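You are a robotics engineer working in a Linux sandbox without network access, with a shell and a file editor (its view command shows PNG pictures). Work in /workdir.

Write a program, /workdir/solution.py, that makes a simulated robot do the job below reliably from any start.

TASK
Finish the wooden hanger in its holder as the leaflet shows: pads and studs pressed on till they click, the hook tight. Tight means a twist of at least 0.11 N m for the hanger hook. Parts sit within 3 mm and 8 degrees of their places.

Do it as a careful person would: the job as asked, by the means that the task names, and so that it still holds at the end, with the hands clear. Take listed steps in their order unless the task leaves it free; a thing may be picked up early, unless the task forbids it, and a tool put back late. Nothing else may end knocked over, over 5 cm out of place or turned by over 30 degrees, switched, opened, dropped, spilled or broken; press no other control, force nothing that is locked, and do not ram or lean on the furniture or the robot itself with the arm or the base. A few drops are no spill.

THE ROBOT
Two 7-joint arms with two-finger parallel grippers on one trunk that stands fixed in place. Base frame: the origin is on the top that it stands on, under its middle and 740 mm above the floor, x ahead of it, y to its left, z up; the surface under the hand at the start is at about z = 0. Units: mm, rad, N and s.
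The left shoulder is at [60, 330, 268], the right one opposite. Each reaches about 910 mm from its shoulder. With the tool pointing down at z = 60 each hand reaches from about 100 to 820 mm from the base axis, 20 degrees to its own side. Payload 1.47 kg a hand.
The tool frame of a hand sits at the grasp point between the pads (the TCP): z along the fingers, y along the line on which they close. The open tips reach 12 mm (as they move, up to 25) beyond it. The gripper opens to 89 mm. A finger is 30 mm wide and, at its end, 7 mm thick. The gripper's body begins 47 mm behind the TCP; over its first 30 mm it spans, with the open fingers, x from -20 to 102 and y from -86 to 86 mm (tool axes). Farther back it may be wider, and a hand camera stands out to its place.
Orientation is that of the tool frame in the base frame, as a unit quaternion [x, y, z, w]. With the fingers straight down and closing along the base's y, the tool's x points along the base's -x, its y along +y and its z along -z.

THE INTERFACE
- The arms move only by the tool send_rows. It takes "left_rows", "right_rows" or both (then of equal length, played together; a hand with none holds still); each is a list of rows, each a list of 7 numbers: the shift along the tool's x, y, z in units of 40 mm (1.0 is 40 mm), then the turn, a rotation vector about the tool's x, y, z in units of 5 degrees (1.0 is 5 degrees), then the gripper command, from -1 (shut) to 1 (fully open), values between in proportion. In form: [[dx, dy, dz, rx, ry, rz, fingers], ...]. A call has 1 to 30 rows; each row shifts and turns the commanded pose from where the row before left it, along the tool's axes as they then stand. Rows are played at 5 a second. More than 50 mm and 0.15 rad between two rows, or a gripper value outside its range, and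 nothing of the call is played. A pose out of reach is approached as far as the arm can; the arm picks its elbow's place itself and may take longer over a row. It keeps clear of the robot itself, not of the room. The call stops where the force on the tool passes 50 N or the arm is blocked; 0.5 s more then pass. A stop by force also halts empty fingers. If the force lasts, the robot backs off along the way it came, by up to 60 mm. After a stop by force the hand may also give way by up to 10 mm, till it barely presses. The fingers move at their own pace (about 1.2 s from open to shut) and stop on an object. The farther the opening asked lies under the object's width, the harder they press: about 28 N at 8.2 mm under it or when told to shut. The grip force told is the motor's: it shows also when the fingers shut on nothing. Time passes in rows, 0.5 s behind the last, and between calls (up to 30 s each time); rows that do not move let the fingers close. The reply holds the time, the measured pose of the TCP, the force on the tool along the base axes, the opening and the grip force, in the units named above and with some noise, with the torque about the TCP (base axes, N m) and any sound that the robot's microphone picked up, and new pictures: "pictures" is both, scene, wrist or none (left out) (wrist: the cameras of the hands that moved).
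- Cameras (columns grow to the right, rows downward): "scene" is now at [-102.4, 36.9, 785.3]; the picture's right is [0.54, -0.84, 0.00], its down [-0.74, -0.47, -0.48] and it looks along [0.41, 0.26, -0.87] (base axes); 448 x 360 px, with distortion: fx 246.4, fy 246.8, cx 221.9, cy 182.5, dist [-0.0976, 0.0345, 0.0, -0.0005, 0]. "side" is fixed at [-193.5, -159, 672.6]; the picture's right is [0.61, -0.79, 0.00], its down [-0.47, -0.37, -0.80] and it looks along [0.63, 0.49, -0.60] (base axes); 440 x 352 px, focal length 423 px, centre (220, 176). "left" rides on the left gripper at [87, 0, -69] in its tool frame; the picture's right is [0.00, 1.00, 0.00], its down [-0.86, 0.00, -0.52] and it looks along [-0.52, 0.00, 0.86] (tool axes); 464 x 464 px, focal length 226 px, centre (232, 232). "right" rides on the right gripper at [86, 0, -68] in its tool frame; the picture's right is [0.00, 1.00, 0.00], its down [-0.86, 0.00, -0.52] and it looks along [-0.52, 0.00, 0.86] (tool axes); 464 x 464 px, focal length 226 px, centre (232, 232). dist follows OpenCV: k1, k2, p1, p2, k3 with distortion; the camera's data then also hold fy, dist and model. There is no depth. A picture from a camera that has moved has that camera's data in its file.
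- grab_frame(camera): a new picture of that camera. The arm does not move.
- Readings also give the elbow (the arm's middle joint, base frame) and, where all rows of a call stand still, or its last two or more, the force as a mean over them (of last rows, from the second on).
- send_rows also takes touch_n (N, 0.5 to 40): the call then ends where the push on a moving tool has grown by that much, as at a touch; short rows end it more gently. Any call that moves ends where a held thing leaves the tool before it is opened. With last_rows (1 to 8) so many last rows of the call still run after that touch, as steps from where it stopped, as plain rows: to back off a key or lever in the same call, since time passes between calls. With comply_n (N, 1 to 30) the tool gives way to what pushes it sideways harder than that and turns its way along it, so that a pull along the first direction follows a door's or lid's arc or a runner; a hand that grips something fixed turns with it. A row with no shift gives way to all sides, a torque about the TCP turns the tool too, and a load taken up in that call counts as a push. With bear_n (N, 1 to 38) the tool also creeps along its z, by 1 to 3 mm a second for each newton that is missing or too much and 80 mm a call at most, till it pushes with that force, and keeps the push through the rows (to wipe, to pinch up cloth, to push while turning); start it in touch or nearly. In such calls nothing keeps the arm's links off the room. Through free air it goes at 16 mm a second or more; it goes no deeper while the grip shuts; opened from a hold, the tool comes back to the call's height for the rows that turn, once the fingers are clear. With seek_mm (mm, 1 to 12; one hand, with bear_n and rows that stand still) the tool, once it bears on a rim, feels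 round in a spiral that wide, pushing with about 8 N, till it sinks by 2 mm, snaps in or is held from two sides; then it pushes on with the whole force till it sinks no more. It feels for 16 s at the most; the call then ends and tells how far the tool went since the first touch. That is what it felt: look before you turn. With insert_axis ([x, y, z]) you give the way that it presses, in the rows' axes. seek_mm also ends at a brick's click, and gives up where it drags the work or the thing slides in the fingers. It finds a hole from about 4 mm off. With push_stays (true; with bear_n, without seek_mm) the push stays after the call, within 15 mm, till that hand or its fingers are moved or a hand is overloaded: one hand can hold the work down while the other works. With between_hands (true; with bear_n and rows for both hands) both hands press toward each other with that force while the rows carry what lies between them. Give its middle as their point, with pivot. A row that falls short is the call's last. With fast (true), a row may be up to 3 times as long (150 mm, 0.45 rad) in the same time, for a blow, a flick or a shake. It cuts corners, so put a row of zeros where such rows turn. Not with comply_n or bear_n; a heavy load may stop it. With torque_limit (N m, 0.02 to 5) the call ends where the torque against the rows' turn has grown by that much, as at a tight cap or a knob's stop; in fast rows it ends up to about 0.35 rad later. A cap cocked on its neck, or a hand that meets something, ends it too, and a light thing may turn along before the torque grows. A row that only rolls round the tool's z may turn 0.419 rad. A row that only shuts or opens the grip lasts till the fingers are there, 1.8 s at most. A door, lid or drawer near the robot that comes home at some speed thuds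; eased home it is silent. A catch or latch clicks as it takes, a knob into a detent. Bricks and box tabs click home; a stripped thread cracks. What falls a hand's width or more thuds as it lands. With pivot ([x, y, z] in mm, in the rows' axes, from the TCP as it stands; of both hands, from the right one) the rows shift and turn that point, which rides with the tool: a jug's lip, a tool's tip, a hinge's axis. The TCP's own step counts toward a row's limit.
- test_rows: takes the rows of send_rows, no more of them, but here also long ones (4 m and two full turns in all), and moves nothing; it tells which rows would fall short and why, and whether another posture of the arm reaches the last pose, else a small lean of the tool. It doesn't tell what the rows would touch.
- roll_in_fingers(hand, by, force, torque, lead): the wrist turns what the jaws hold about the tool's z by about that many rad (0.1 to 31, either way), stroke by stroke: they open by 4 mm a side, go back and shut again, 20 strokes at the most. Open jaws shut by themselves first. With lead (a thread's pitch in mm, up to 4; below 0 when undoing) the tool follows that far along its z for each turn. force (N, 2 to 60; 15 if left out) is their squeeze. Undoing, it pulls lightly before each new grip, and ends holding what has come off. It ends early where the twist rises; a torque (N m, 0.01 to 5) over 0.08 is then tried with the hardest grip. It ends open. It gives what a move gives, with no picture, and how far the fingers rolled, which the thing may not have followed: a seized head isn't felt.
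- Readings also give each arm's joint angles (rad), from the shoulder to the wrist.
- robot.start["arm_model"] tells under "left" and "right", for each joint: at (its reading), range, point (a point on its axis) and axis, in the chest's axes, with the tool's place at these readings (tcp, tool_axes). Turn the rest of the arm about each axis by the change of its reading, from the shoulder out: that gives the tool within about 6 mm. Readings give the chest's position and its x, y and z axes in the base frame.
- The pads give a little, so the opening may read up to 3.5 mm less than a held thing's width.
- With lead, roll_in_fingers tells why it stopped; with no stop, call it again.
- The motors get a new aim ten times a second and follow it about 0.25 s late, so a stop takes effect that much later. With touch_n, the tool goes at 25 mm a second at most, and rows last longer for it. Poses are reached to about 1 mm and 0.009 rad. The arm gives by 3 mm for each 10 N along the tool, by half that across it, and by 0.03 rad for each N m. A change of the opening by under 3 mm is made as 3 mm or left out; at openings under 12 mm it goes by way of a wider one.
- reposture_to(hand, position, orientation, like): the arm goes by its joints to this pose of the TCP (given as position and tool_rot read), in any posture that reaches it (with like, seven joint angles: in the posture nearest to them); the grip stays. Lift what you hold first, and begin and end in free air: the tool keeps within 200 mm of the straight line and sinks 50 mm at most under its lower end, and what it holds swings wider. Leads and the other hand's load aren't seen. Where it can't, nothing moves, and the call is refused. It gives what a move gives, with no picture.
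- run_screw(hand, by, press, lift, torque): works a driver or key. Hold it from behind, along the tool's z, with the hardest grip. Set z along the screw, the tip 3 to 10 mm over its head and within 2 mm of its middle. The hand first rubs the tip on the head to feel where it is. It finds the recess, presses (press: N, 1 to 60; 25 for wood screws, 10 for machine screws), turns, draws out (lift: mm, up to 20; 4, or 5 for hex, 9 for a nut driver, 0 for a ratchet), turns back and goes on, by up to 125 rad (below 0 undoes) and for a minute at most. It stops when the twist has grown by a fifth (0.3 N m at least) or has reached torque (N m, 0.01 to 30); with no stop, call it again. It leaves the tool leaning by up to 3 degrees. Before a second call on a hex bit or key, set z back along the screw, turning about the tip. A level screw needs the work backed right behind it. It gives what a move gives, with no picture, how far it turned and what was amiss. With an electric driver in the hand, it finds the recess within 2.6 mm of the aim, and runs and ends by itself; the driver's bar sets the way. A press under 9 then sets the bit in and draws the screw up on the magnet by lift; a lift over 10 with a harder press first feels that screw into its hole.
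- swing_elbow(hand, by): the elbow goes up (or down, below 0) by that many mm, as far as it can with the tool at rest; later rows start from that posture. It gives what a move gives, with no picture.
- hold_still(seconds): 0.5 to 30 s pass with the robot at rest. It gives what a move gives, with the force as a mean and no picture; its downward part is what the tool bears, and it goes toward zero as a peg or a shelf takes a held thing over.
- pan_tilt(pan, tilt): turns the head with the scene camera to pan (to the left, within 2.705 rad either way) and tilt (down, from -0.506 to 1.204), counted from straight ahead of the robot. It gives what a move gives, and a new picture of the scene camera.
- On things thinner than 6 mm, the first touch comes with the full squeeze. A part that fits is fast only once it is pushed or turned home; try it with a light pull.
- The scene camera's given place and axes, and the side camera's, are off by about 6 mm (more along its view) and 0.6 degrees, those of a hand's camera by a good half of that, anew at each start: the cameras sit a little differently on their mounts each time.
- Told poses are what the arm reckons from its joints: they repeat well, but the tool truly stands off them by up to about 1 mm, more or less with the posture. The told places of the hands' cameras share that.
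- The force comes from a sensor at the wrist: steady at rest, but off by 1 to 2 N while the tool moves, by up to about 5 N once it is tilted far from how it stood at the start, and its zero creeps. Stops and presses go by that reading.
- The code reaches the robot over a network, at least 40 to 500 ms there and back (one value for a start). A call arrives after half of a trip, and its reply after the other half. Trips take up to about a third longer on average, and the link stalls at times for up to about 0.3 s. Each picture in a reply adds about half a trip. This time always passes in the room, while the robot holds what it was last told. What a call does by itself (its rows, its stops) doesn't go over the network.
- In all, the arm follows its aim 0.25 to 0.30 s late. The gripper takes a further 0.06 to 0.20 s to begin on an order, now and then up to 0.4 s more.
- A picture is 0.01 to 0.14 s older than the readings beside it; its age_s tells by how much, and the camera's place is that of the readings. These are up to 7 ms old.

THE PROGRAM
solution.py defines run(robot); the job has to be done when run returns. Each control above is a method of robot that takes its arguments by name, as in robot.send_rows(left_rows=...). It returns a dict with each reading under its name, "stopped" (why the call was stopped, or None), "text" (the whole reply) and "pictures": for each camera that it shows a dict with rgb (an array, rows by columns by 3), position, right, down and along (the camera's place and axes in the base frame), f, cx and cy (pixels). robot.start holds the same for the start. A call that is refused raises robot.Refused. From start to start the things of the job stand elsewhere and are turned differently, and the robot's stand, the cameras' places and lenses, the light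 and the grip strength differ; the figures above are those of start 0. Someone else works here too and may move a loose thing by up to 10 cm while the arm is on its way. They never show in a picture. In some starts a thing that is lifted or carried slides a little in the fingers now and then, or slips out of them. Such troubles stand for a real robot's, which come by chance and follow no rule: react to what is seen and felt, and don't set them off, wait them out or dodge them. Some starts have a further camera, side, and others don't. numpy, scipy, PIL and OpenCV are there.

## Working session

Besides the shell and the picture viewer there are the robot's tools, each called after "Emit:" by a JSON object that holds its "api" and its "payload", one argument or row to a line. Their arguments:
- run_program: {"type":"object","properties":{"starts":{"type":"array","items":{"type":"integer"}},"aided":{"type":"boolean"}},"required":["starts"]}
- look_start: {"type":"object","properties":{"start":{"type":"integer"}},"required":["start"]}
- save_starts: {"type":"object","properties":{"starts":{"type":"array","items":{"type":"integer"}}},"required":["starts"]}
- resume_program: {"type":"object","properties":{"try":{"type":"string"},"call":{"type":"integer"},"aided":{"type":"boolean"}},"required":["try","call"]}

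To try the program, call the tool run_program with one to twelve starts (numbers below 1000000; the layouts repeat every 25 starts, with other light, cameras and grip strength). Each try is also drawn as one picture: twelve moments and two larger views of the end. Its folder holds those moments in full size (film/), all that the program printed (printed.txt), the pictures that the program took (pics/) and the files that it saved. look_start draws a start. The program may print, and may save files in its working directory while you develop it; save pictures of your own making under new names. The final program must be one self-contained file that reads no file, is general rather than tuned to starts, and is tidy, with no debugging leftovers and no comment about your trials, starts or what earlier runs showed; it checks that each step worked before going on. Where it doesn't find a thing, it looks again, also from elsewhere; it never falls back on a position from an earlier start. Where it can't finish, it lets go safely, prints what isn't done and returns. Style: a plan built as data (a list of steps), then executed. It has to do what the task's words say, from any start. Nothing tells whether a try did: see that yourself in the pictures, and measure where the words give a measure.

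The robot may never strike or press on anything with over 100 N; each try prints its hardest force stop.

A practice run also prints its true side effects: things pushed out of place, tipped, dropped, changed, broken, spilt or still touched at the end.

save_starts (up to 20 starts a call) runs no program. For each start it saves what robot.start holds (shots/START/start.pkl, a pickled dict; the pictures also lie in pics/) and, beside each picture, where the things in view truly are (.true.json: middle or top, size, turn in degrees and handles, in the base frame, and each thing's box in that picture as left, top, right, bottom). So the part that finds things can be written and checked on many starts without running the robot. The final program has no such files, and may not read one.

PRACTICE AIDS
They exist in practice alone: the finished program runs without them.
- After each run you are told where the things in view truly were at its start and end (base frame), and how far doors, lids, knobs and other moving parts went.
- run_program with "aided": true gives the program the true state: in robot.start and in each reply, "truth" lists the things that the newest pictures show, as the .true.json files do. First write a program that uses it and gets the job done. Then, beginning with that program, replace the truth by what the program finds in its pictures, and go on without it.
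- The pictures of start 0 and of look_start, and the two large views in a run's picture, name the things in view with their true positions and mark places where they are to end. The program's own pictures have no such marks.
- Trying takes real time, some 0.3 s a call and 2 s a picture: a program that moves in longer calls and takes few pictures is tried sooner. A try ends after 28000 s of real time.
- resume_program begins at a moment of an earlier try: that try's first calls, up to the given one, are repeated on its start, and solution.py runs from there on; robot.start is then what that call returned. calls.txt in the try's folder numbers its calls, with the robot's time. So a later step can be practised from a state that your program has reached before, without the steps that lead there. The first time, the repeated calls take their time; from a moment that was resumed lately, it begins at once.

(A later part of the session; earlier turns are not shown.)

View /workdir/v/a.png

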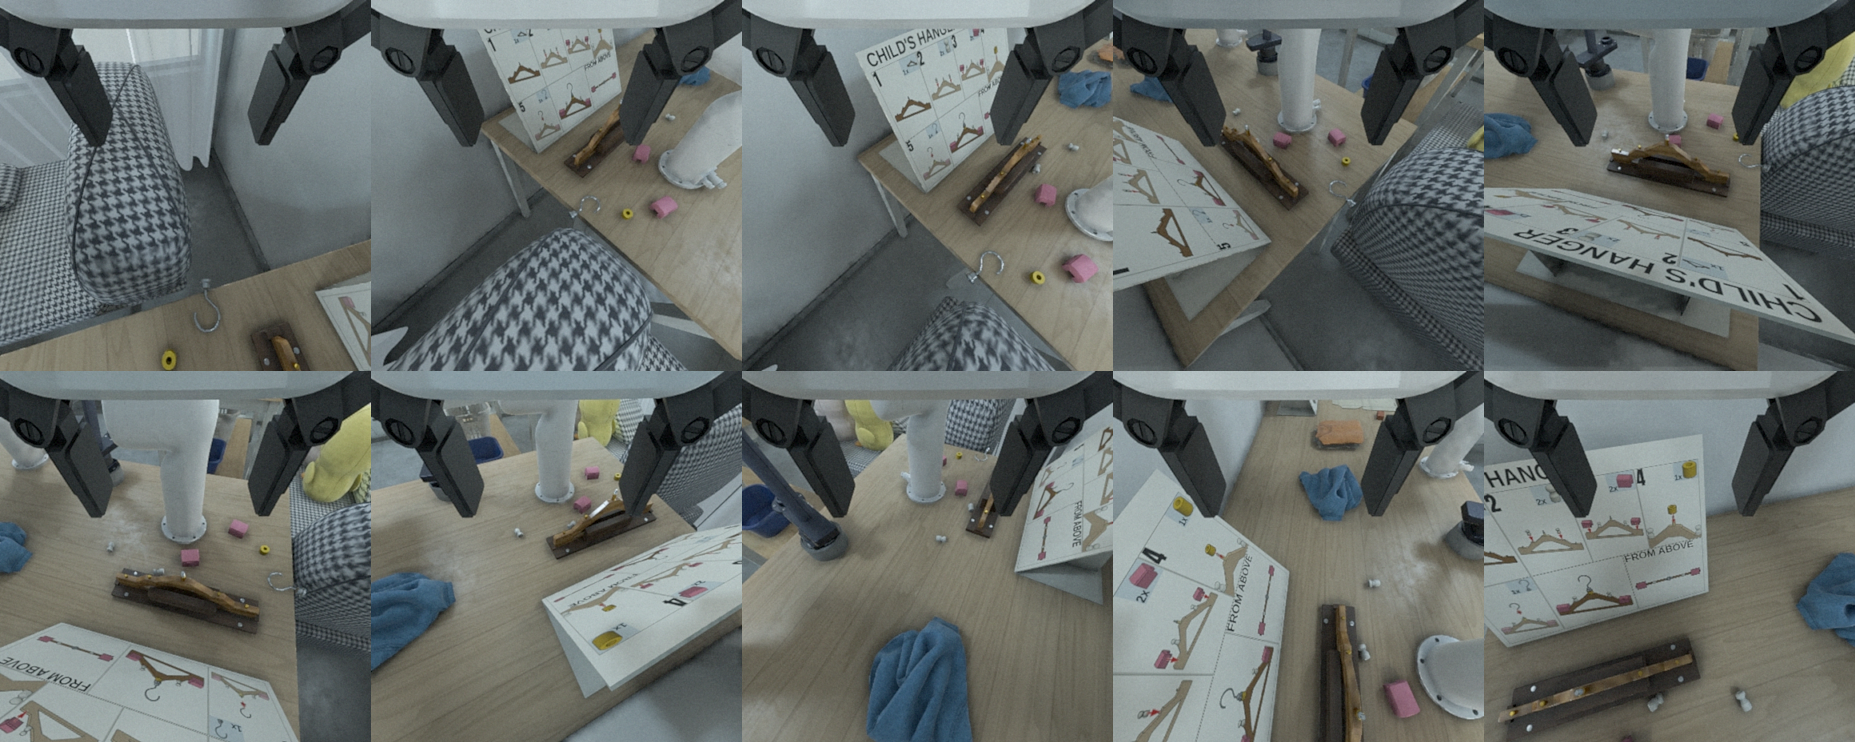

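```bash
cd /workdir && ls && cat exp_base.py && cat sn.py mont.py last.sh
```

```text
e4.py
e5.py
exp_base.py
last.sh
mont.py
pics
r2.py
rect.py
runs
sfm.py
sfm0.pkl
shots
show_truth.py
sn.py
solution.py
start0
v
import numpy as np, os, pickle
from scipy.spatial.transform import Rotation as Rot
np.set_printoptions(suppress=True,linewidth=200)
Z=np.array([0,0,1.])
def unit(v): v=np.asarray(v,float); return v/np.linalg.norm(v)
def rot(v): return Rot.from_rotvec(v).as_matrix()
def tool(yaw,pitch=0):
    """camera side (tool x) toward azimuth yaw; pitch>0 leans the wrist toward the camera side"""
    x=np.array([np.cos(yaw),np.sin(yaw),0]); R=np.c_[x,np.cross(-Z,x),-Z]
    return R@rot([0,-pitch,0])
CAM_R=np.array([[0,1,0],[-0.8572,0,-0.515],[-0.515,0,0.8572]]).T
CAM_P=np.array([87,0,-69.])
def tipz(o): return 12+np.sqrt(55**2-(35.465-(88.8-o)/2)**2)-42.04
def G(o): return float(np.clip(o/44.6-1,-1,1))
class A:
    def __init__(s,robot): s.r=robot; s.st=robot.start; s.n=0; s.g={'left':1,'right':1}
    def pose(s,h): return np.array(s.st[h+'_position']),Rot.from_quat(s.st[h+'_tool_rot']).as_matrix()
    def rows(s,h,p,R,step=35):
        p0,R0=s.pose(h); rv=Rot.from_matrix(R0.T@R).as_rotvec()
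        n=int(max(1,np.ceil(np.linalg.norm(p-p0)/step),np.ceil(np.linalg.norm(rv)/0.13)))
        rows=[];Rc=R0
        for i in range(n):
            rows.append(list(Rc.T@(p-p0)/n/40)+list(np.degrees(rv/n)/5)+[s.g[h]]); Rc=Rc@rot(rv/n)
        return rows
    def send(s,h,rows,**k):
        k.setdefault('pictures','none')
        for i in range(0,len(rows),30):
            s.st=s.r.send_rows(**{h+'_rows':[[float(x) for x in r] for r in rows[i:i+30]]},**k)
            if s.st['stopped']: break
        return s.st
    def brief(s,h,tag=''):
        st=s.st
        extra=[l for l in st['text'].split('\n') if not l.startswith(('left_','right_','chest','head pan','time_s','pictures')) and 'joints allow' not in l]
        print(tag,st[h+'_position'],'F',st[h+'_wrist_force'],'T',st[h+'_ft_torque'],'o',st[h+'_opening'],st[h+'_grasp_force'],'|',' / '.join(extra).replace('the force on the tool changed by as much as was asked; the commanded pose now lies on the row\'s line, as far along as the tool got','touch'))
    def move(s,h,p,R=None,step=35,quiet=True,**k):
        p=np.array(p,float)
        if R is None: R=s.pose(h)[1]
        s.send(h,s.rows(h,p,R,step)+[[0]*6+[s.g[h]]]*(0 if 'touch_n' in k else 1),**k)
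        p1,R1=s.pose(h)
        if not quiet or s.st['stopped'] or np.linalg.norm(p1-p)>2: s.brief(h,f"move {p.round(1)} q{s.st[h+'_joint angles']}")
    def grip(s,h,o):
        s.g[h]=G(o); s.send(h,[[0]*6+[s.g[h]]]*3); return s.st[h+'_opening']
    def snap(s,h,cam=None):
        r=s.r.grab_frame(camera=cam or h); r['st']={k:v for k,v in s.st.items() if k!='pictures'}; pickle.dump(r,open(f'snap{s.n:02d}.pkl','wb')); s.n+=1; return r
class B(A):
    def __init__(s,robot):
        A.__init__(s,robot); s.cmd={h:s.meas(h) for h in ('left','right')}
        for h in s.g: s.g[h]=G(s.st[h+'_opening']) if s.st[h+'_grasp_force']<3 else -1
    def meas(s,h): return A.pose(s,h)
    def pose(s,h): return s.cmd[h]
    def send(s,h,rows,**k):
        A.send(s,h,rows,**k); p,R=s.cmd[h]
        for r in rows: p=p+R@np.array(r[:3])*40; R=R@rot(np.radians(5)*np.array(r[3:6]))
        s.cmd[h]=(p,R)
        if s.st['stopped'] or 'bear_n' in k: s.cmd[h]=s.meas(h)
        return s.st
    def move(s,h,p,R=None,step=35,quiet=True,**k):
        p=np.array(p,float)
        if R is None: R=s.pose(h)[1]
        s.send(h,s.rows(h,p,R,step)+[[0]*6+[s.g[h]]]*(0 if 'touch_n' in k else 1),**k)
        p1,R1=s.meas(h)
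        if not quiet or ('touch_n' not in k and (s.st['stopped'] or np.linalg.norm(p1-p)>2.5)): s.brief(h,f"move {p.round(1)}")
    def rep(s,h,p,R,like=None):
        k={'like':like} if like is not None else {}
        s.st=s.r.reposture_to(hand=h,position=[float(x) for x in p],orientation=[float(x) for x in Rot.from_matrix(R).as_quat()],**k)
        s.cmd[h]=(np.array(p,float),R); print('rep',s.st[h+'_position'],s.st[h+'_joint angles'],s.st['stopped'])
    def over(s,h,p,R,zs=260,like=None,back=40):
        q=s.pose(h)[0].copy()
        if q[2]<zs: q[2]=zs; s.move(h,q)
        s.rep(h,[p[0],p[1],zs],R,like); s.move(h,np.array(p)+Z*back,R)
    def truth(s,cam='side'):
        r=s.r.grab_frame(camera=cam); print('  truth',[(t['name'].split()[-1],t['centre'],t.get('yaw'),t.get('tilt')) for t in r['truth'] if 'shirt' not in t['name'] and 'leaf' not in t['name']])
def ax(d): d=np.radians(d); return np.array([np.cos(d),np.sin(d),0])
rad=np.radians
def corner_tcp(A_pt,R,o):
    """TCP so that the lowest tip corner lies at A_pt"""
    sx=-1 if R[2,0]>0 else 1
    if abs(R[2,0])<1e-3: sx=0
    return np.array(A_pt)-R@np.array([15*sx,0,tipz(o)])
import sys,glob
from mont import *
run=sys.argv[1]; idx=[int(i) for i in sys.argv[2].split(',')]
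cols=int(sys.argv[3]) if len(sys.argv)>3 else 4
d=sorted(glob.glob('runs/*/'))[-1] if run=='last' else glob.glob(f'runs/{run}*/')[0]
I=[]
for i in idx:
    p=list(pickle.load(open(f'{d}snap{i:02d}.pkl','rb'))['pictures'].values())[0]['rgb']
    I.append(p[150:390,112:352][::-1,::-1] if p.shape[0]==464 and len(sys.argv)<5 else (p[::-1,::-1] if p.shape[0]==464 else p))
montage(I,'v/a.png',cols,1.6 if len(sys.argv)<5 else float(sys.argv[4]))
import sys,pickle,numpy as np,cv2
def montage(ims,path,cols=2,scale=2,gamma=0.8):
    ims=[cv2.resize(i,None,fx=scale,fy=scale,interpolation=cv2.INTER_CUBIC) if scale!=1 else i for i in ims]
    h=max(i.shape[0] for i in ims);w=max(i.shape[1] for i in ims)
    rows=(len(ims)+cols-1)//cols
    M=np.zeros((rows*h,cols*w,3),np.uint8)
    for k,i in enumerate(ims): M[(k//cols)*h:(k//cols)*h+i.shape[0],(k%cols)*w:(k%cols)*w+i.shape[1]]=i
    M=(255*(M/255.)**gamma).astype(np.uint8)
    cv2.imwrite(path,M[...,::-1])
#!/bin/bash
cat $(ls -d /workdir/runs/*/ | tail -1)printed.txt | cut -c1-${1:-300}
```

```bash
cd /workdir && cat solution.py | tail -60; ls runs runs/011_start10 shots/0 shots/0/pics; cat sfm.py
```

```text
        if not quiet or s.st['stopped'] or np.linalg.norm(p1-p)>2: s.brief(h,f"move {p.round(1)} q{s.st[h+'_joint angles']}")
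    def grip(s,h,o):
        s.g[h]=G(o); s.send(h,[[0]*6+[s.g[h]]]*3); return s.st[h+'_opening']
    def snap(s,h,cam=None):
        r=s.r.grab_frame(camera=cam or h); r['st']={k:v for k,v in s.st.items() if k!='pictures'}; pickle.dump(r,open(f'snap{s.n:02d}.pkl','wb')); s.n+=1; return r
class B(A):
    def __init__(s,robot):
        A.__init__(s,robot); s.cmd={h:s.meas(h) for h in ('left','right')}
        for h in s.g: s.g[h]=G(s.st[h+'_opening']) if s.st[h+'_grasp_force']<3 else -1
    def meas(s,h): return A.pose(s,h)
    def pose(s,h): return s.cmd[h]
    def send(s,h,rows,**k):
        A.send(s,h,rows,**k); p,R=s.cmd[h]
        for r in rows: p=p+R@np.array(r[:3])*40; R=R@rot(np.radians(5)*np.array(r[3:6]))
        s.cmd[h]=(p,R)
        if s.st['stopped'] or 'bear_n' in k: s.cmd[h]=s.meas(h)
        return s.st
    def move(s,h,p,R=None,step=35,quiet=True,**k):
        p=np.array(p,float)
        if R is None: R=s.pose(h)[1]
        s.send(h,s.rows(h,p,R,step)+[[0]*6+[s.g[h]]]*(0 if 'touch_n' in k else 1),**k)
        p1,R1=s.meas(h)
        if not quiet or ('touch_n' not in k and (s.st['stopped'] or np.linalg.norm(p1-p)>2.5)): s.brief(h,f"move {p.round(1)}")
    def rep(s,h,p,R,like=None):
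        k={'like':like} if like is not None else {}
        s.st=s.r.reposture_to(hand=h,position=[float(x) for x in p],orientation=[float(x) for x in Rot.from_matrix(R).as_quat()],**k)
        s.cmd[h]=(np.array(p,float),R); print('rep',s.st[h+'_position'],s.st[h+'_joint angles'],s.st['stopped'])
    def over(s,h,p,R,zs=260,like=None,back=40):
        q=s.pose(h)[0].copy()
        if q[2]<zs: q[2]=zs; s.move(h,q)
        s.rep(h,[p[0],p[1],zs],R,like); s.move(h,np.array(p)+Z*back,R)
    def truth(s,cam='side'):
        r=s.r.grab_frame(camera=cam); print('  truth',[(t['name'].split()[-1],t['centre'],t.get('yaw'),t.get('tilt')) for t in r['truth'] if 'shirt' not in t['name'] and 'leaf' not in t['name']])
def ax(d): d=np.radians(d); return np.array([np.cos(d),np.sin(d),0])
rad=np.radians
def corner_tcp(A_pt,R,o):
    """TCP so that the lowest tip corner lies at A_pt"""
    sx=-1 if R[2,0]>0 else 1
    if abs(R[2,0])<1e-3: sx=0
    return np.array(A_pt)-R@np.array([15*sx,0,tipz(o)])
def look_pose(eye,target,xhint):
    a=unit(np.array(target,float)-eye); r=unit(np.cross(a,xhint)); d=np.cross(a,r)
    R=np.c_[r,d,a]@CAM_R.T
    return np.array(eye)-R@CAM_P,R
def run(robot):
    a=B(robot); h='left'
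    a.move('right',[380,-250,330.])
    for az,r,z,yaw in [(90,400,330,270),(90,400,330,150),(70,400,330,150),(60,400,330,60),(30,400,330,30),(30,250,330,30),(-10,400,330,-10),(-50,400,330,-50),(0,300,330,110),(0,300,330,180)]:
        a.rep(h,np.array([60,330,z])+r*ax(az),tool(rad(yaw))); a.send(h,[[0]*6+[1]]); a.snap(h)
    a.rep(h,[380,120,300],tool(rad(180)),like=[-0.3,-0.5,0.8,2.3,0.3,1.3,2.9]); a.move(h,[380,120,200])
    p,R=look_pose(np.array([350,-90,270.]),[350,120,250],Z); a.rep('right',p,R)
    a.snap('right')
    a.grip(h,16); a.snap('right')
    a.move(h,[350,120,200],tool(rad(90))); a.snap('right'); a.grip(h,89); a.snap('right')
    a.move(h,[330,120,200],tool(rad(0))); a.snap('right')
    a.move(h,[350,160,200],tool(rad(-90))); a.snap('right')
    a.move(h,[350,200,300]); a.rep(h,[400,330,300],tool(0),like=[0,-0.5,0,2.3,0,1.3,0]); a.move(h,[330,330,200])
    p,R=look_pose(np.array([250,-130,350.]),[200,330,400],Z); a.rep('right',p,R); a.snap('right'); a.snap(h,'side')
    a.move(h,[330,330,300]); a.rep(h,[60,650,250],tool(rad(90)),like=[-1.57,-0.5,0,2.3,0,1.3,0]);  a.snap('right'); a.snap(h,'side')
    p,R=look_pose(np.array([400,-130,350.]),[0,100,300],Z); a.rep('right',p,R); a.snap('right')
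runs:
004_start0
005_start0
006_start0
007_start0
008_start0
009_start0
010_start0
011_start10

runs/011_start10:
calls.txt
film
film.png
pics
printed.txt
snap00.pkl
snap01.pkl
snap02.pkl
snap03.pkl
snap04.pkl
snap05.pkl
snap06.pkl
snap07.pkl
snap08.pkl
snap09.pkl
solution.py

shots/0:
pics
start.pkl

shots/0/pics:
000_left.json
000_left.png
000_left.true.json
000_right.json
000_right.png
000_right.true.json
000_scene.json
000_scene.png
000_scene.true.json
000_side.json
000_side.png
000_side.true.json
import pickle,numpy as np,cv2,itertools
from scipy.spatial.transform import Rotation as Rot
from scipy.optimize import least_squares
def camRT(p): return np.c_[p['right'],p['down'],p['along']],np.array(p['position'],float)
def sfm(P,verbose=True,sig_p=0.4,sig_r=0.001):
    sift=cv2.SIFT_create(contrastThreshold=0.008); F=[]
    for p in P:
        g=cv2.cvtColor(p['rgb'],cv2.COLOR_RGB2GRAY); m=np.zeros(g.shape,np.uint8); m[:375]=255
        m[265:,:165]=0; m[265:,300:]=0
        k,d=sift.detectAndCompute(g,m); F.append((np.array([q.pt for q in k])-0.25+0.5,d))
    def rays(p,uv):
        v=np.c_[(uv[:,0]-p['cx'])/p['f'],(uv[:,1]-p['cy'])/p['f'],np.ones(len(uv))]; return v/np.linalg.norm(v,axis=1)[:,None]
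    M=[]
    for i,j in itertools.combinations(range(len(P)),2):
        if len(F[i][0])<5 or len(F[j][0])<5: continue
        ms=[a for a,b in cv2.BFMatcher().knnMatch(F[i][1],F[j][1],k=2) if a.distance<0.7*b.distance]
        if len(ms)<4: continue
        M.append((i,j,rays(P[i],F[i][0][[m.queryIdx for m in ms]]),rays(P[j],F[j][0][[m.trainIdx for m in ms]])))
    n=len(P)
    def cams(x):
        dR=Rot.from_rotvec(x[3:6]).as_matrix(); out=[]
        for k,p in enumerate(P):
            R,t=camRT(p); e=x[6+6*k:12+6*k]
            out.append((Rot.from_rotvec(e[3:]).as_matrix()@R@dR,t+R@x[:3]+e[:3]))
        return out
    def res(x,raw=False):
        C=cams(x); r=[]
        for i,j,a,b in M:
            A=a@C[i][0].T;B=b@C[j][0].T;t=C[j][1]-C[i][1]; t=t/np.linalg.norm(t)
            na=np.cross(t,A);nb=np.cross(t,B)
            r.append(226*np.sum(na*B,1)/np.sqrt((na**2).sum(1)+(nb**2).sum(1)))
        return np.concatenate(r)
    pri=np.r_[[1/5.]*3,[1/0.01]*3,np.tile([1/sig_p]*3+[1/sig_r]*3,n)]
    x=np.zeros(6+6*n)
    for th in (5,2,1,0.6,0.5):
        r=res(x); w=1/(1+(r/th)**2)
        x=least_squares(lambda x:np.r_[w*res(x)/0.4,pri*x],x,x_scale=1/pri).x
    r=res(x)
    if verbose: print('matches',len(r),'inl',(abs(r)<1).sum(),'rms',np.sqrt(np.mean(r[abs(r)<1]**2)),'dt',x[:3].round(2),'dr',np.degrees(x[3:6]).round(2)); print(np.abs(x[6:].reshape(-1,6)).mean(0))
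    return x,cams(x)
if __name__=='__main__':
    S=[pickle.load(open(f'runs/004_start0/snap{i:02d}.pkl','rb')) for i in range(15)]
    P=[s['pictures']['left'] for s in S]
    x,C=sfm(P); pickle.dump((x,C,P),open('sfm0.pkl','wb'))
```

View /workdir/start0/pics/000_side.png

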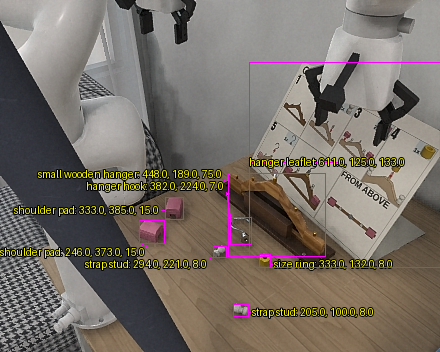

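```bash
cd /workdir && python3 sn.py 011 0,1,2,3,4,5,6,7,8,9 4 0.9; cat shots/0/pics/000_side.true.json | head -c 2500; python3 -c "
import pickle
s=pickle.load(open('shots/0/start.pkl','rb'))
print(s.keys()); print(s['arm_model'])
print({k:(v if k!='rgb' else v.shape) for k,v in s['pictures']['scene'].items()})
"
```

```text
{"time_s": 0.0, "things": [{"name": "size ring", "centre": [333.0, 132.0, 8.0], "size": [22.0, 22.0, 16.0], "yaw": -180.0, "tilt": 0, "foot_top_z": [0.0, 16.0], "box": [259, 254, 270, 267]}, {"name": "shoulder pad", "centre": [246.0, 373.0, 15.0], "size": [42.0, 36.0, 30.0], "yaw": -76.0, "tilt": 0, "foot_top_z": [0.0, 30.0], "box": [139, 220, 164, 243]}, {"name": "strap stud", "centre": [205.0, 100.0, 8.0], "size": [16.0, 16.0, 25.0], "yaw": 107.0, "tilt": 89, "foot_top_z": [0.0, 16.0], "box": [233, 304, 248, 316]}, {"name": "shoulder pad", "centre": [333.0, 385.0, 15.0], "size": [42.0, 36.0, 30.0], "yaw": -147.0, "tilt": 0, "foot_top_z": [0.0, 30.0], "box": [165, 197, 183, 219]}, {"name": "strap stud", "centre": [294.0, 221.0, 8.0], "size": [16.0, 16.0, 25.0], "yaw": -5.0, "tilt": 89, "foot_top_z": [0.0, 16.0], "box": [213, 246, 226, 257]}, {"name": "hanger hook", "centre": [382.0, 224.0, 7.0], "size": [48.0, 22.0, 82.0], "yaw": 137.0, "tilt": 97, "foot_top_z": [-10.0, 24.0], "box": [230, 217, 251, 244]}, {"name": "small wooden hanger", "centre": [448.0, 189.0, 75.0], "size": [300.0, 12.0, 126.0], "yaw": -104.0, "tilt": 0, "foot_top_z": [12.0, 138.0], "box": [228, 173, 325, 256]}, {"name": "hanger leaflet", "centre": [611.0, 125.0, 133.0], "size": [420.0, 193.0, 265.0], "yaw": -111.0, "tilt": 0, "foot_top_z": [0.0, 265.0], "box": [249, 62, 440, 267]}]}dict_keys(['stopped', 'text', 'time_s', 'left_position', 'left_tool_rot', 'left_wrist_force', 'left_ft_torque',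 'left_opening', 'left_grasp_force', 'left_joint angles', 'left_elbow', 'right_position', 'right_tool_rot', 'right_wrist_force', 'right_ft_torque', 'right_opening', 'right_grasp_force', 'right_joint angles', 'right_elbow', 'chest position', 'chest axes', 'head pan, tilt', 'pictures', 'arm_model'])
{'left': {'at': [-1.0821, -0.33423, 0.57439, 1.86942, 0.17925, 1.55718, 2.60613], 'range': [[-3.05433, 3.05433], [-2.02458, 2.05949], [-3.05433, 3.05433], [-0.05236, 3.15905], [-3.05433, 3.05433], [-1.65806, 3.10669], [-3.05433, 3.05433]], 'point': [[60.0, 330.0, 0.0], [60.0, 330.0, 0.0], [14.9, 245.1, 276.8], [59.6, 268.5, 291.3], [362.1, 432.1, 362.5], [362.1, 432.1, 362.5], [427.3, 470.9, 265.4]], 'axis': [[0.0, 0.0, -1.0], [-0.8829, 0.4695, 0.0], [0.154, 0.2896, -0.9447], [-0.5003, 0.8473, 0.1782], [-0.8597, -0.5107, 0.0148], [-0.5107, 0.8598, -0.0001], [0.0009, 0.0006, 1.0]], 'slides': [False, False, False, False, False, False, False], 'tcp': [427.2, 470.8, 115.6], 'tool_axes': [[-1.0, -0.0005, 0.0009], [-0.0005, 1.0, -0.0006], [-0.0009, -0.0006, -1.0]]}, 'right': {'at': [0.72169, 0.04677, 0.11676, 1.68564, -0.00436, 1.4118, -2.30157], 'range': [[-3.05433, 3.05433], [-2.02458, 2.05949], [-3.05433, 3.05433], [-0.05236, 3.15905], [-3.05433, 3.05433], [-1.65806, 3.10669], [-3.05433, 3.05433]], 'point': [[60.0, -330.0, 0.0], [60.0, -330.0, 0.0], [70.3, -320.9, 292.7], [105.4, -281.9, 290.3], [339.8, -21.4, 311.8], [339.8, -21.4, 311.8], [390.4, 35.0, 214.6]], 'axis': [[0.0, 0.0, 1.0], [-0.6606, 0.7507, 0.0], [0.0351, 0.0309, 0.9989], [-0.7435, 0.6688, 0.0054], [0.6594, 0.7344, -0.1606], [-0.7439, 0.6683, 0.0012], [-0.0024, -0.001, -1.0]], 'slides': [False, False, False, False, False, False, False], 'tcp': [390.0, 34.9, 64.8], 'tool_axes': [[-1.0, 0.001, 0.0024], [0.001, 1.0, -0.001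], [-0.0024, -0.001, -1.0]]}}
{'position': array([-102.4,   36.9,  785.3]), 'right': array([ 0.5403, -0.8415,  0.    ]), 'down': array([-0.7359, -0.4726, -0.4849]), 'along': array([ 0.408 ,  0.262 , -0.8746]), 'f': 246.4, 'cx': 221.9, 'cy': 182.5, 'fy': 246.8, 'dist': array([-0.0976,  0.0345,  0.    , -0.0005,  0.    ]), 'model': 'radial', 'age_s': 0.038, 'rgb': (360, 448, 3)}
```

View /workdir/v/a.png

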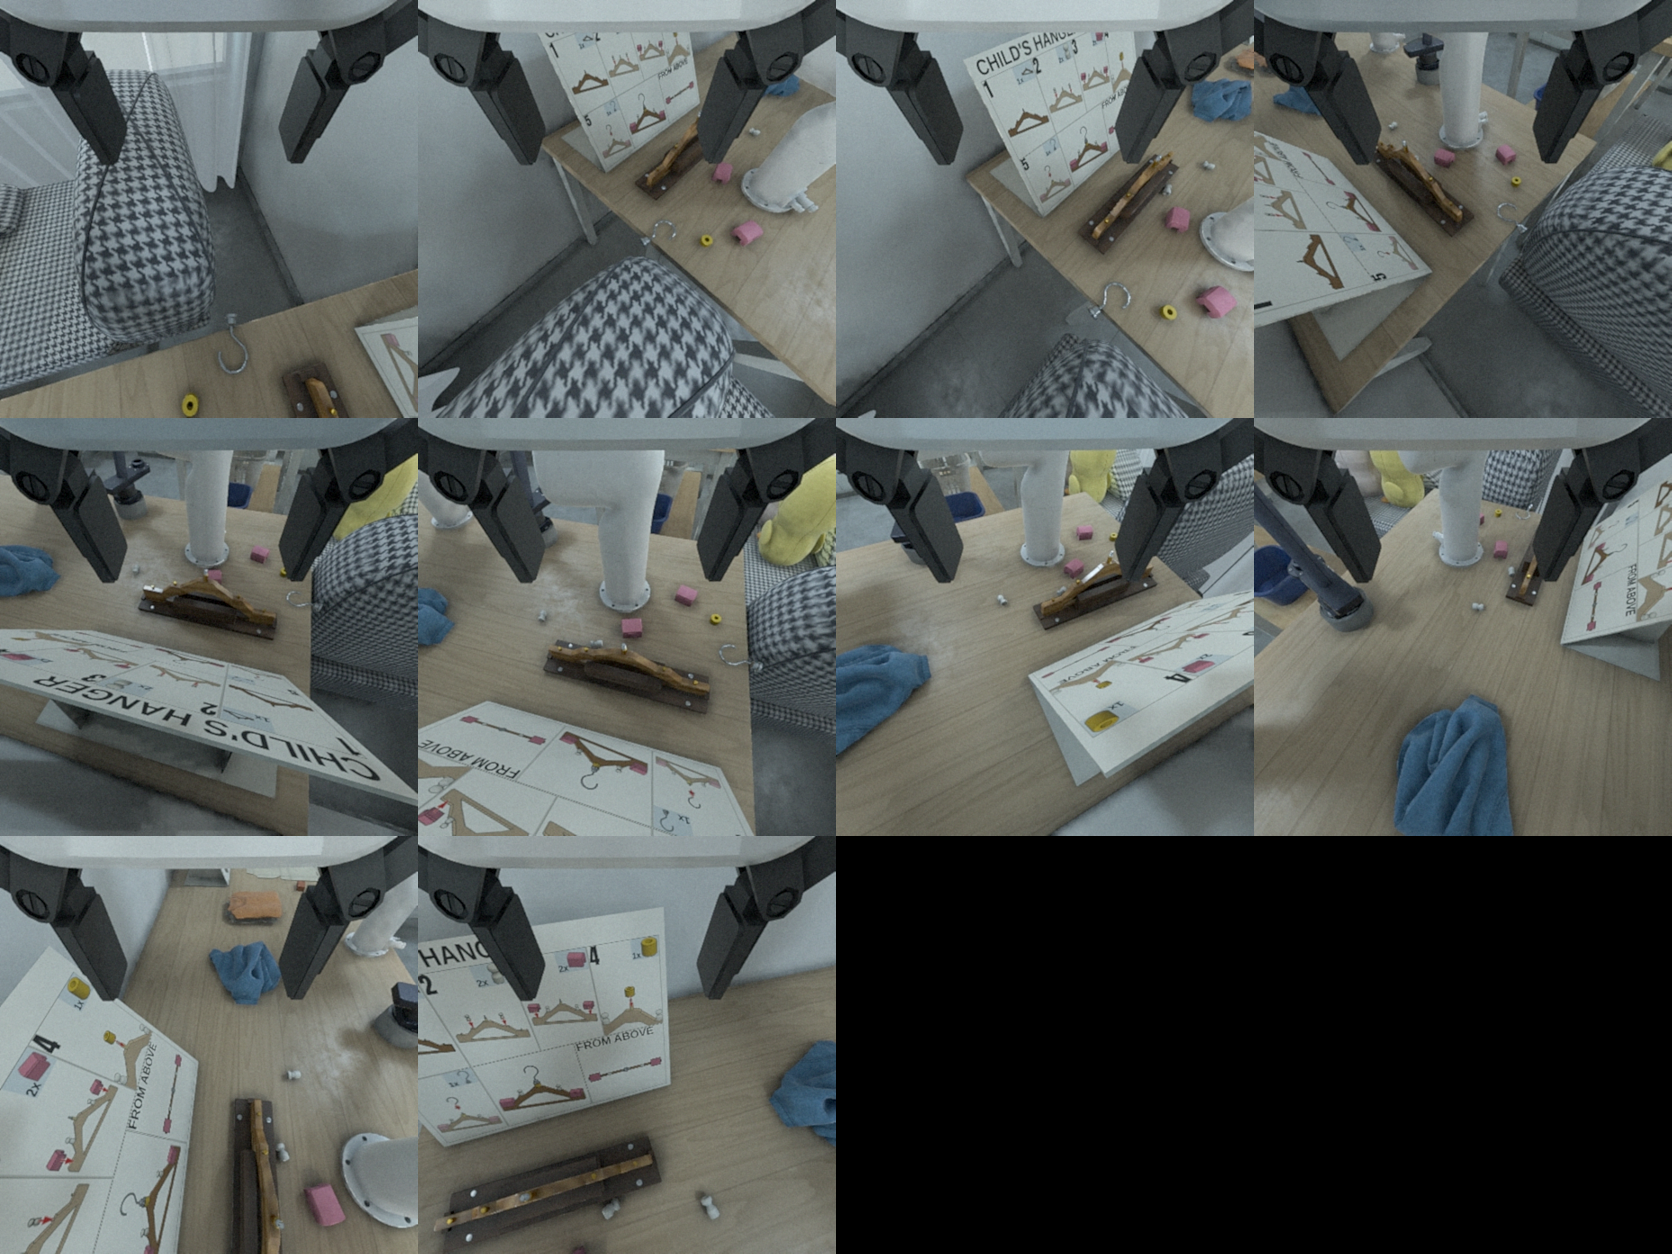

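```bash
cd /workdir && cat > layouts.py <<'E'
import json,glob,numpy as np
def layout(s):
    T=[]
    for f in sorted(glob.glob(f'/workdir/shots/{s}/pics/*.true.json')):
        for t in json.load(open(f))['things']:
            if not any(t['name']==u['name'] and np.allclose(t['centre'],u['centre'],atol=2) for u in T): T.append(t)
    return T
if __name__=='__main__':
    import cv2
    S=0.42;W=int(900*S);H=int(800*S)
    M=np.full((5*H,5*W,3),255,np.uint8)
    for s in range(25):
        im=np.full((H,W,3),245,np.uint8)
        P=lambda x,y:(int((780-y)*S),int((720-x)*S))
        cv2.circle(im,P(60,330),int(63*S),(150,150,150),-1); cv2.circle(im,P(60,330),int(212*S),(150,150,150),1); cv2.circle(im,P(60,-330),int(715*S),(0,150,0),1)
        for t in layout(s):
            n=t['name'];x,y,z=t['centre'];a=np.radians(t['yaw']);sx,sy,sz=t['size']
            col={'ring':(0,200,230),'pad':(180,100,255),'stud':(255,0,0),'hook':(0,0,0),'hanger':(20,70,130),'leaflet':(200,200,200)}.get(n.split()[-1],(230,180,100))
            if 'wooden' in n: sx,sy=320,70
            if 'stud' in n: sx=25
            if 'hook' in n and t['tilt']>45: sy=82
            u=np.array([np.cos(a),np.sin(a)]);v=np.array([-u[1],u[0]])
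            pts=np.array([P(*(np.array([x,y])+i*sx/2*u+j*sy/2*v)) for i,j in[(1,1),(1,-1),(-1,-1),(-1,1)]])
            if 'hook' in n:
                cv2.polylines(im,[pts],True,col,1); cv2.circle(im,P(*(np.array([x,y])+(33*v if sy==82 else 0))),4,col,-1)
            else: cv2.fillPoly(im,[pts],col)
            if 'stud' in n: cv2.line(im,P(x,y),P(*(np.array([x,y])+40*u)),col,1)
        cv2.putText(im,str(s),(5,20),0,0.7,(0,0,0),2); cv2.rectangle(im,(0,0),(W-1,H-1),(0,0,0),1)
        M[s//5*H:(s//5+1)*H,s%5*W:(s%5+1)*W]=im
    cv2.imwrite('v/lay.png',M)
    for s in range(25): print(s,len([t for t in layout(s) if t['name'].split()[-1] in('ring','pad','stud','hook')]),end='; ')
E
python3 layouts.py
```

```text
Traceback (most recent call last):
  File "/workdir/layouts.py", line 17, in <module>
    n=t['name'];x,y,z=t['centre'];a=np.radians(t['yaw']);sx,sy,sz=t['size']
                                               ~^^^^^^^
KeyError: 'yaw'
```

View /workdir/v/lay.png

```text
The path /workdir/v/lay.png does not exist. Please provide a valid path.
```

```bash
cd /workdir && sed -i "s/np.radians(t\['yaw'\])/np.radians(t.get('yaw',0))/" layouts.py && python3 layouts.py
```

```text
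Traceback (most recent call last):
  File "/workdir/layouts.py", line 17, in <module>
    n=t['name'];x,y,z=t['centre'];a=np.radians(t.get('yaw',0));sx,sy,sz=t['size']
                                                                        ~^^^^^^^^
KeyError: 'size'
```

View /workdir/v/lay.png

```text
The path /workdir/v/lay.png does not exist. Please provide a valid path.
```

```bash
cd /workdir && python3 -c "
from layouts import *
import collections
c=collections.Counter()
for s in range(25):
    for t in layout(s):
        c[t['name']]+=1
        if 'size' not in t and s<3: print(s,t)
print(c)
"; sed -i "s/t\['size'\]/t.get('size',[150,150,70])/" layouts.py && python3 layouts.py
```

```text
1 {'name': 'small blue t-shirt', 'centre': [350.0, -283.0, 24.0], 'corners': [[393.0, -167.0, 2.0], [257.0, -258.0, 11.0], [292.0, -359.0, 40.0], [453.0, -367.0, 4.0]], 'top_z': 70.0, 'own_corners': [[336.0, -258.0, 2.0], [301.0, -208.0, 3.0], [323.0, -202.0, 4.0], [399.0, -335.0, 1.0]], 'lies_open': 0.26, 'neck': [375.0, -165.0, 2.0]}
2 {'name': 'small blue t-shirt', 'centre': [322.0, -226.0, 24.0], 'corners': [[376.0, -115.0, 2.0], [232.0, -193.0, 11.0], [258.0, -297.0, 40.0], [417.0, -319.0, 4.0]], 'top_z': 70.0, 'own_corners': [[311.0, -200.0, 2.0], [281.0, -147.0, 3.0], [303.0, -143.0, 4.0], [366.0, -282.0, 1.0]], 'lies_open': 0.26, 'neck': [358.0, -111.0, 2.0]}
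Counter({'shoulder pad': 50, 'strap stud': 50, 'size ring': 25, 'hanger hook': 25, 'small blue t-shirt': 21, 'hanger leaflet': 19, 'small wooden hanger': 17, 'folded orange t-shirt': 1, 'folded white t-shirt': 1})
0 6; 1 6; 2 6; 3 6; 4 6; 5 6; 6 6; 7 6; 8 6; 9 6; 10 6; 11 6; 12 6; 13 6; 14 6; 15 6; 16 6; 17 6; 18 6; 19 6; 20 6; 21 6; 22 6; 23 6; 24 6; 
```

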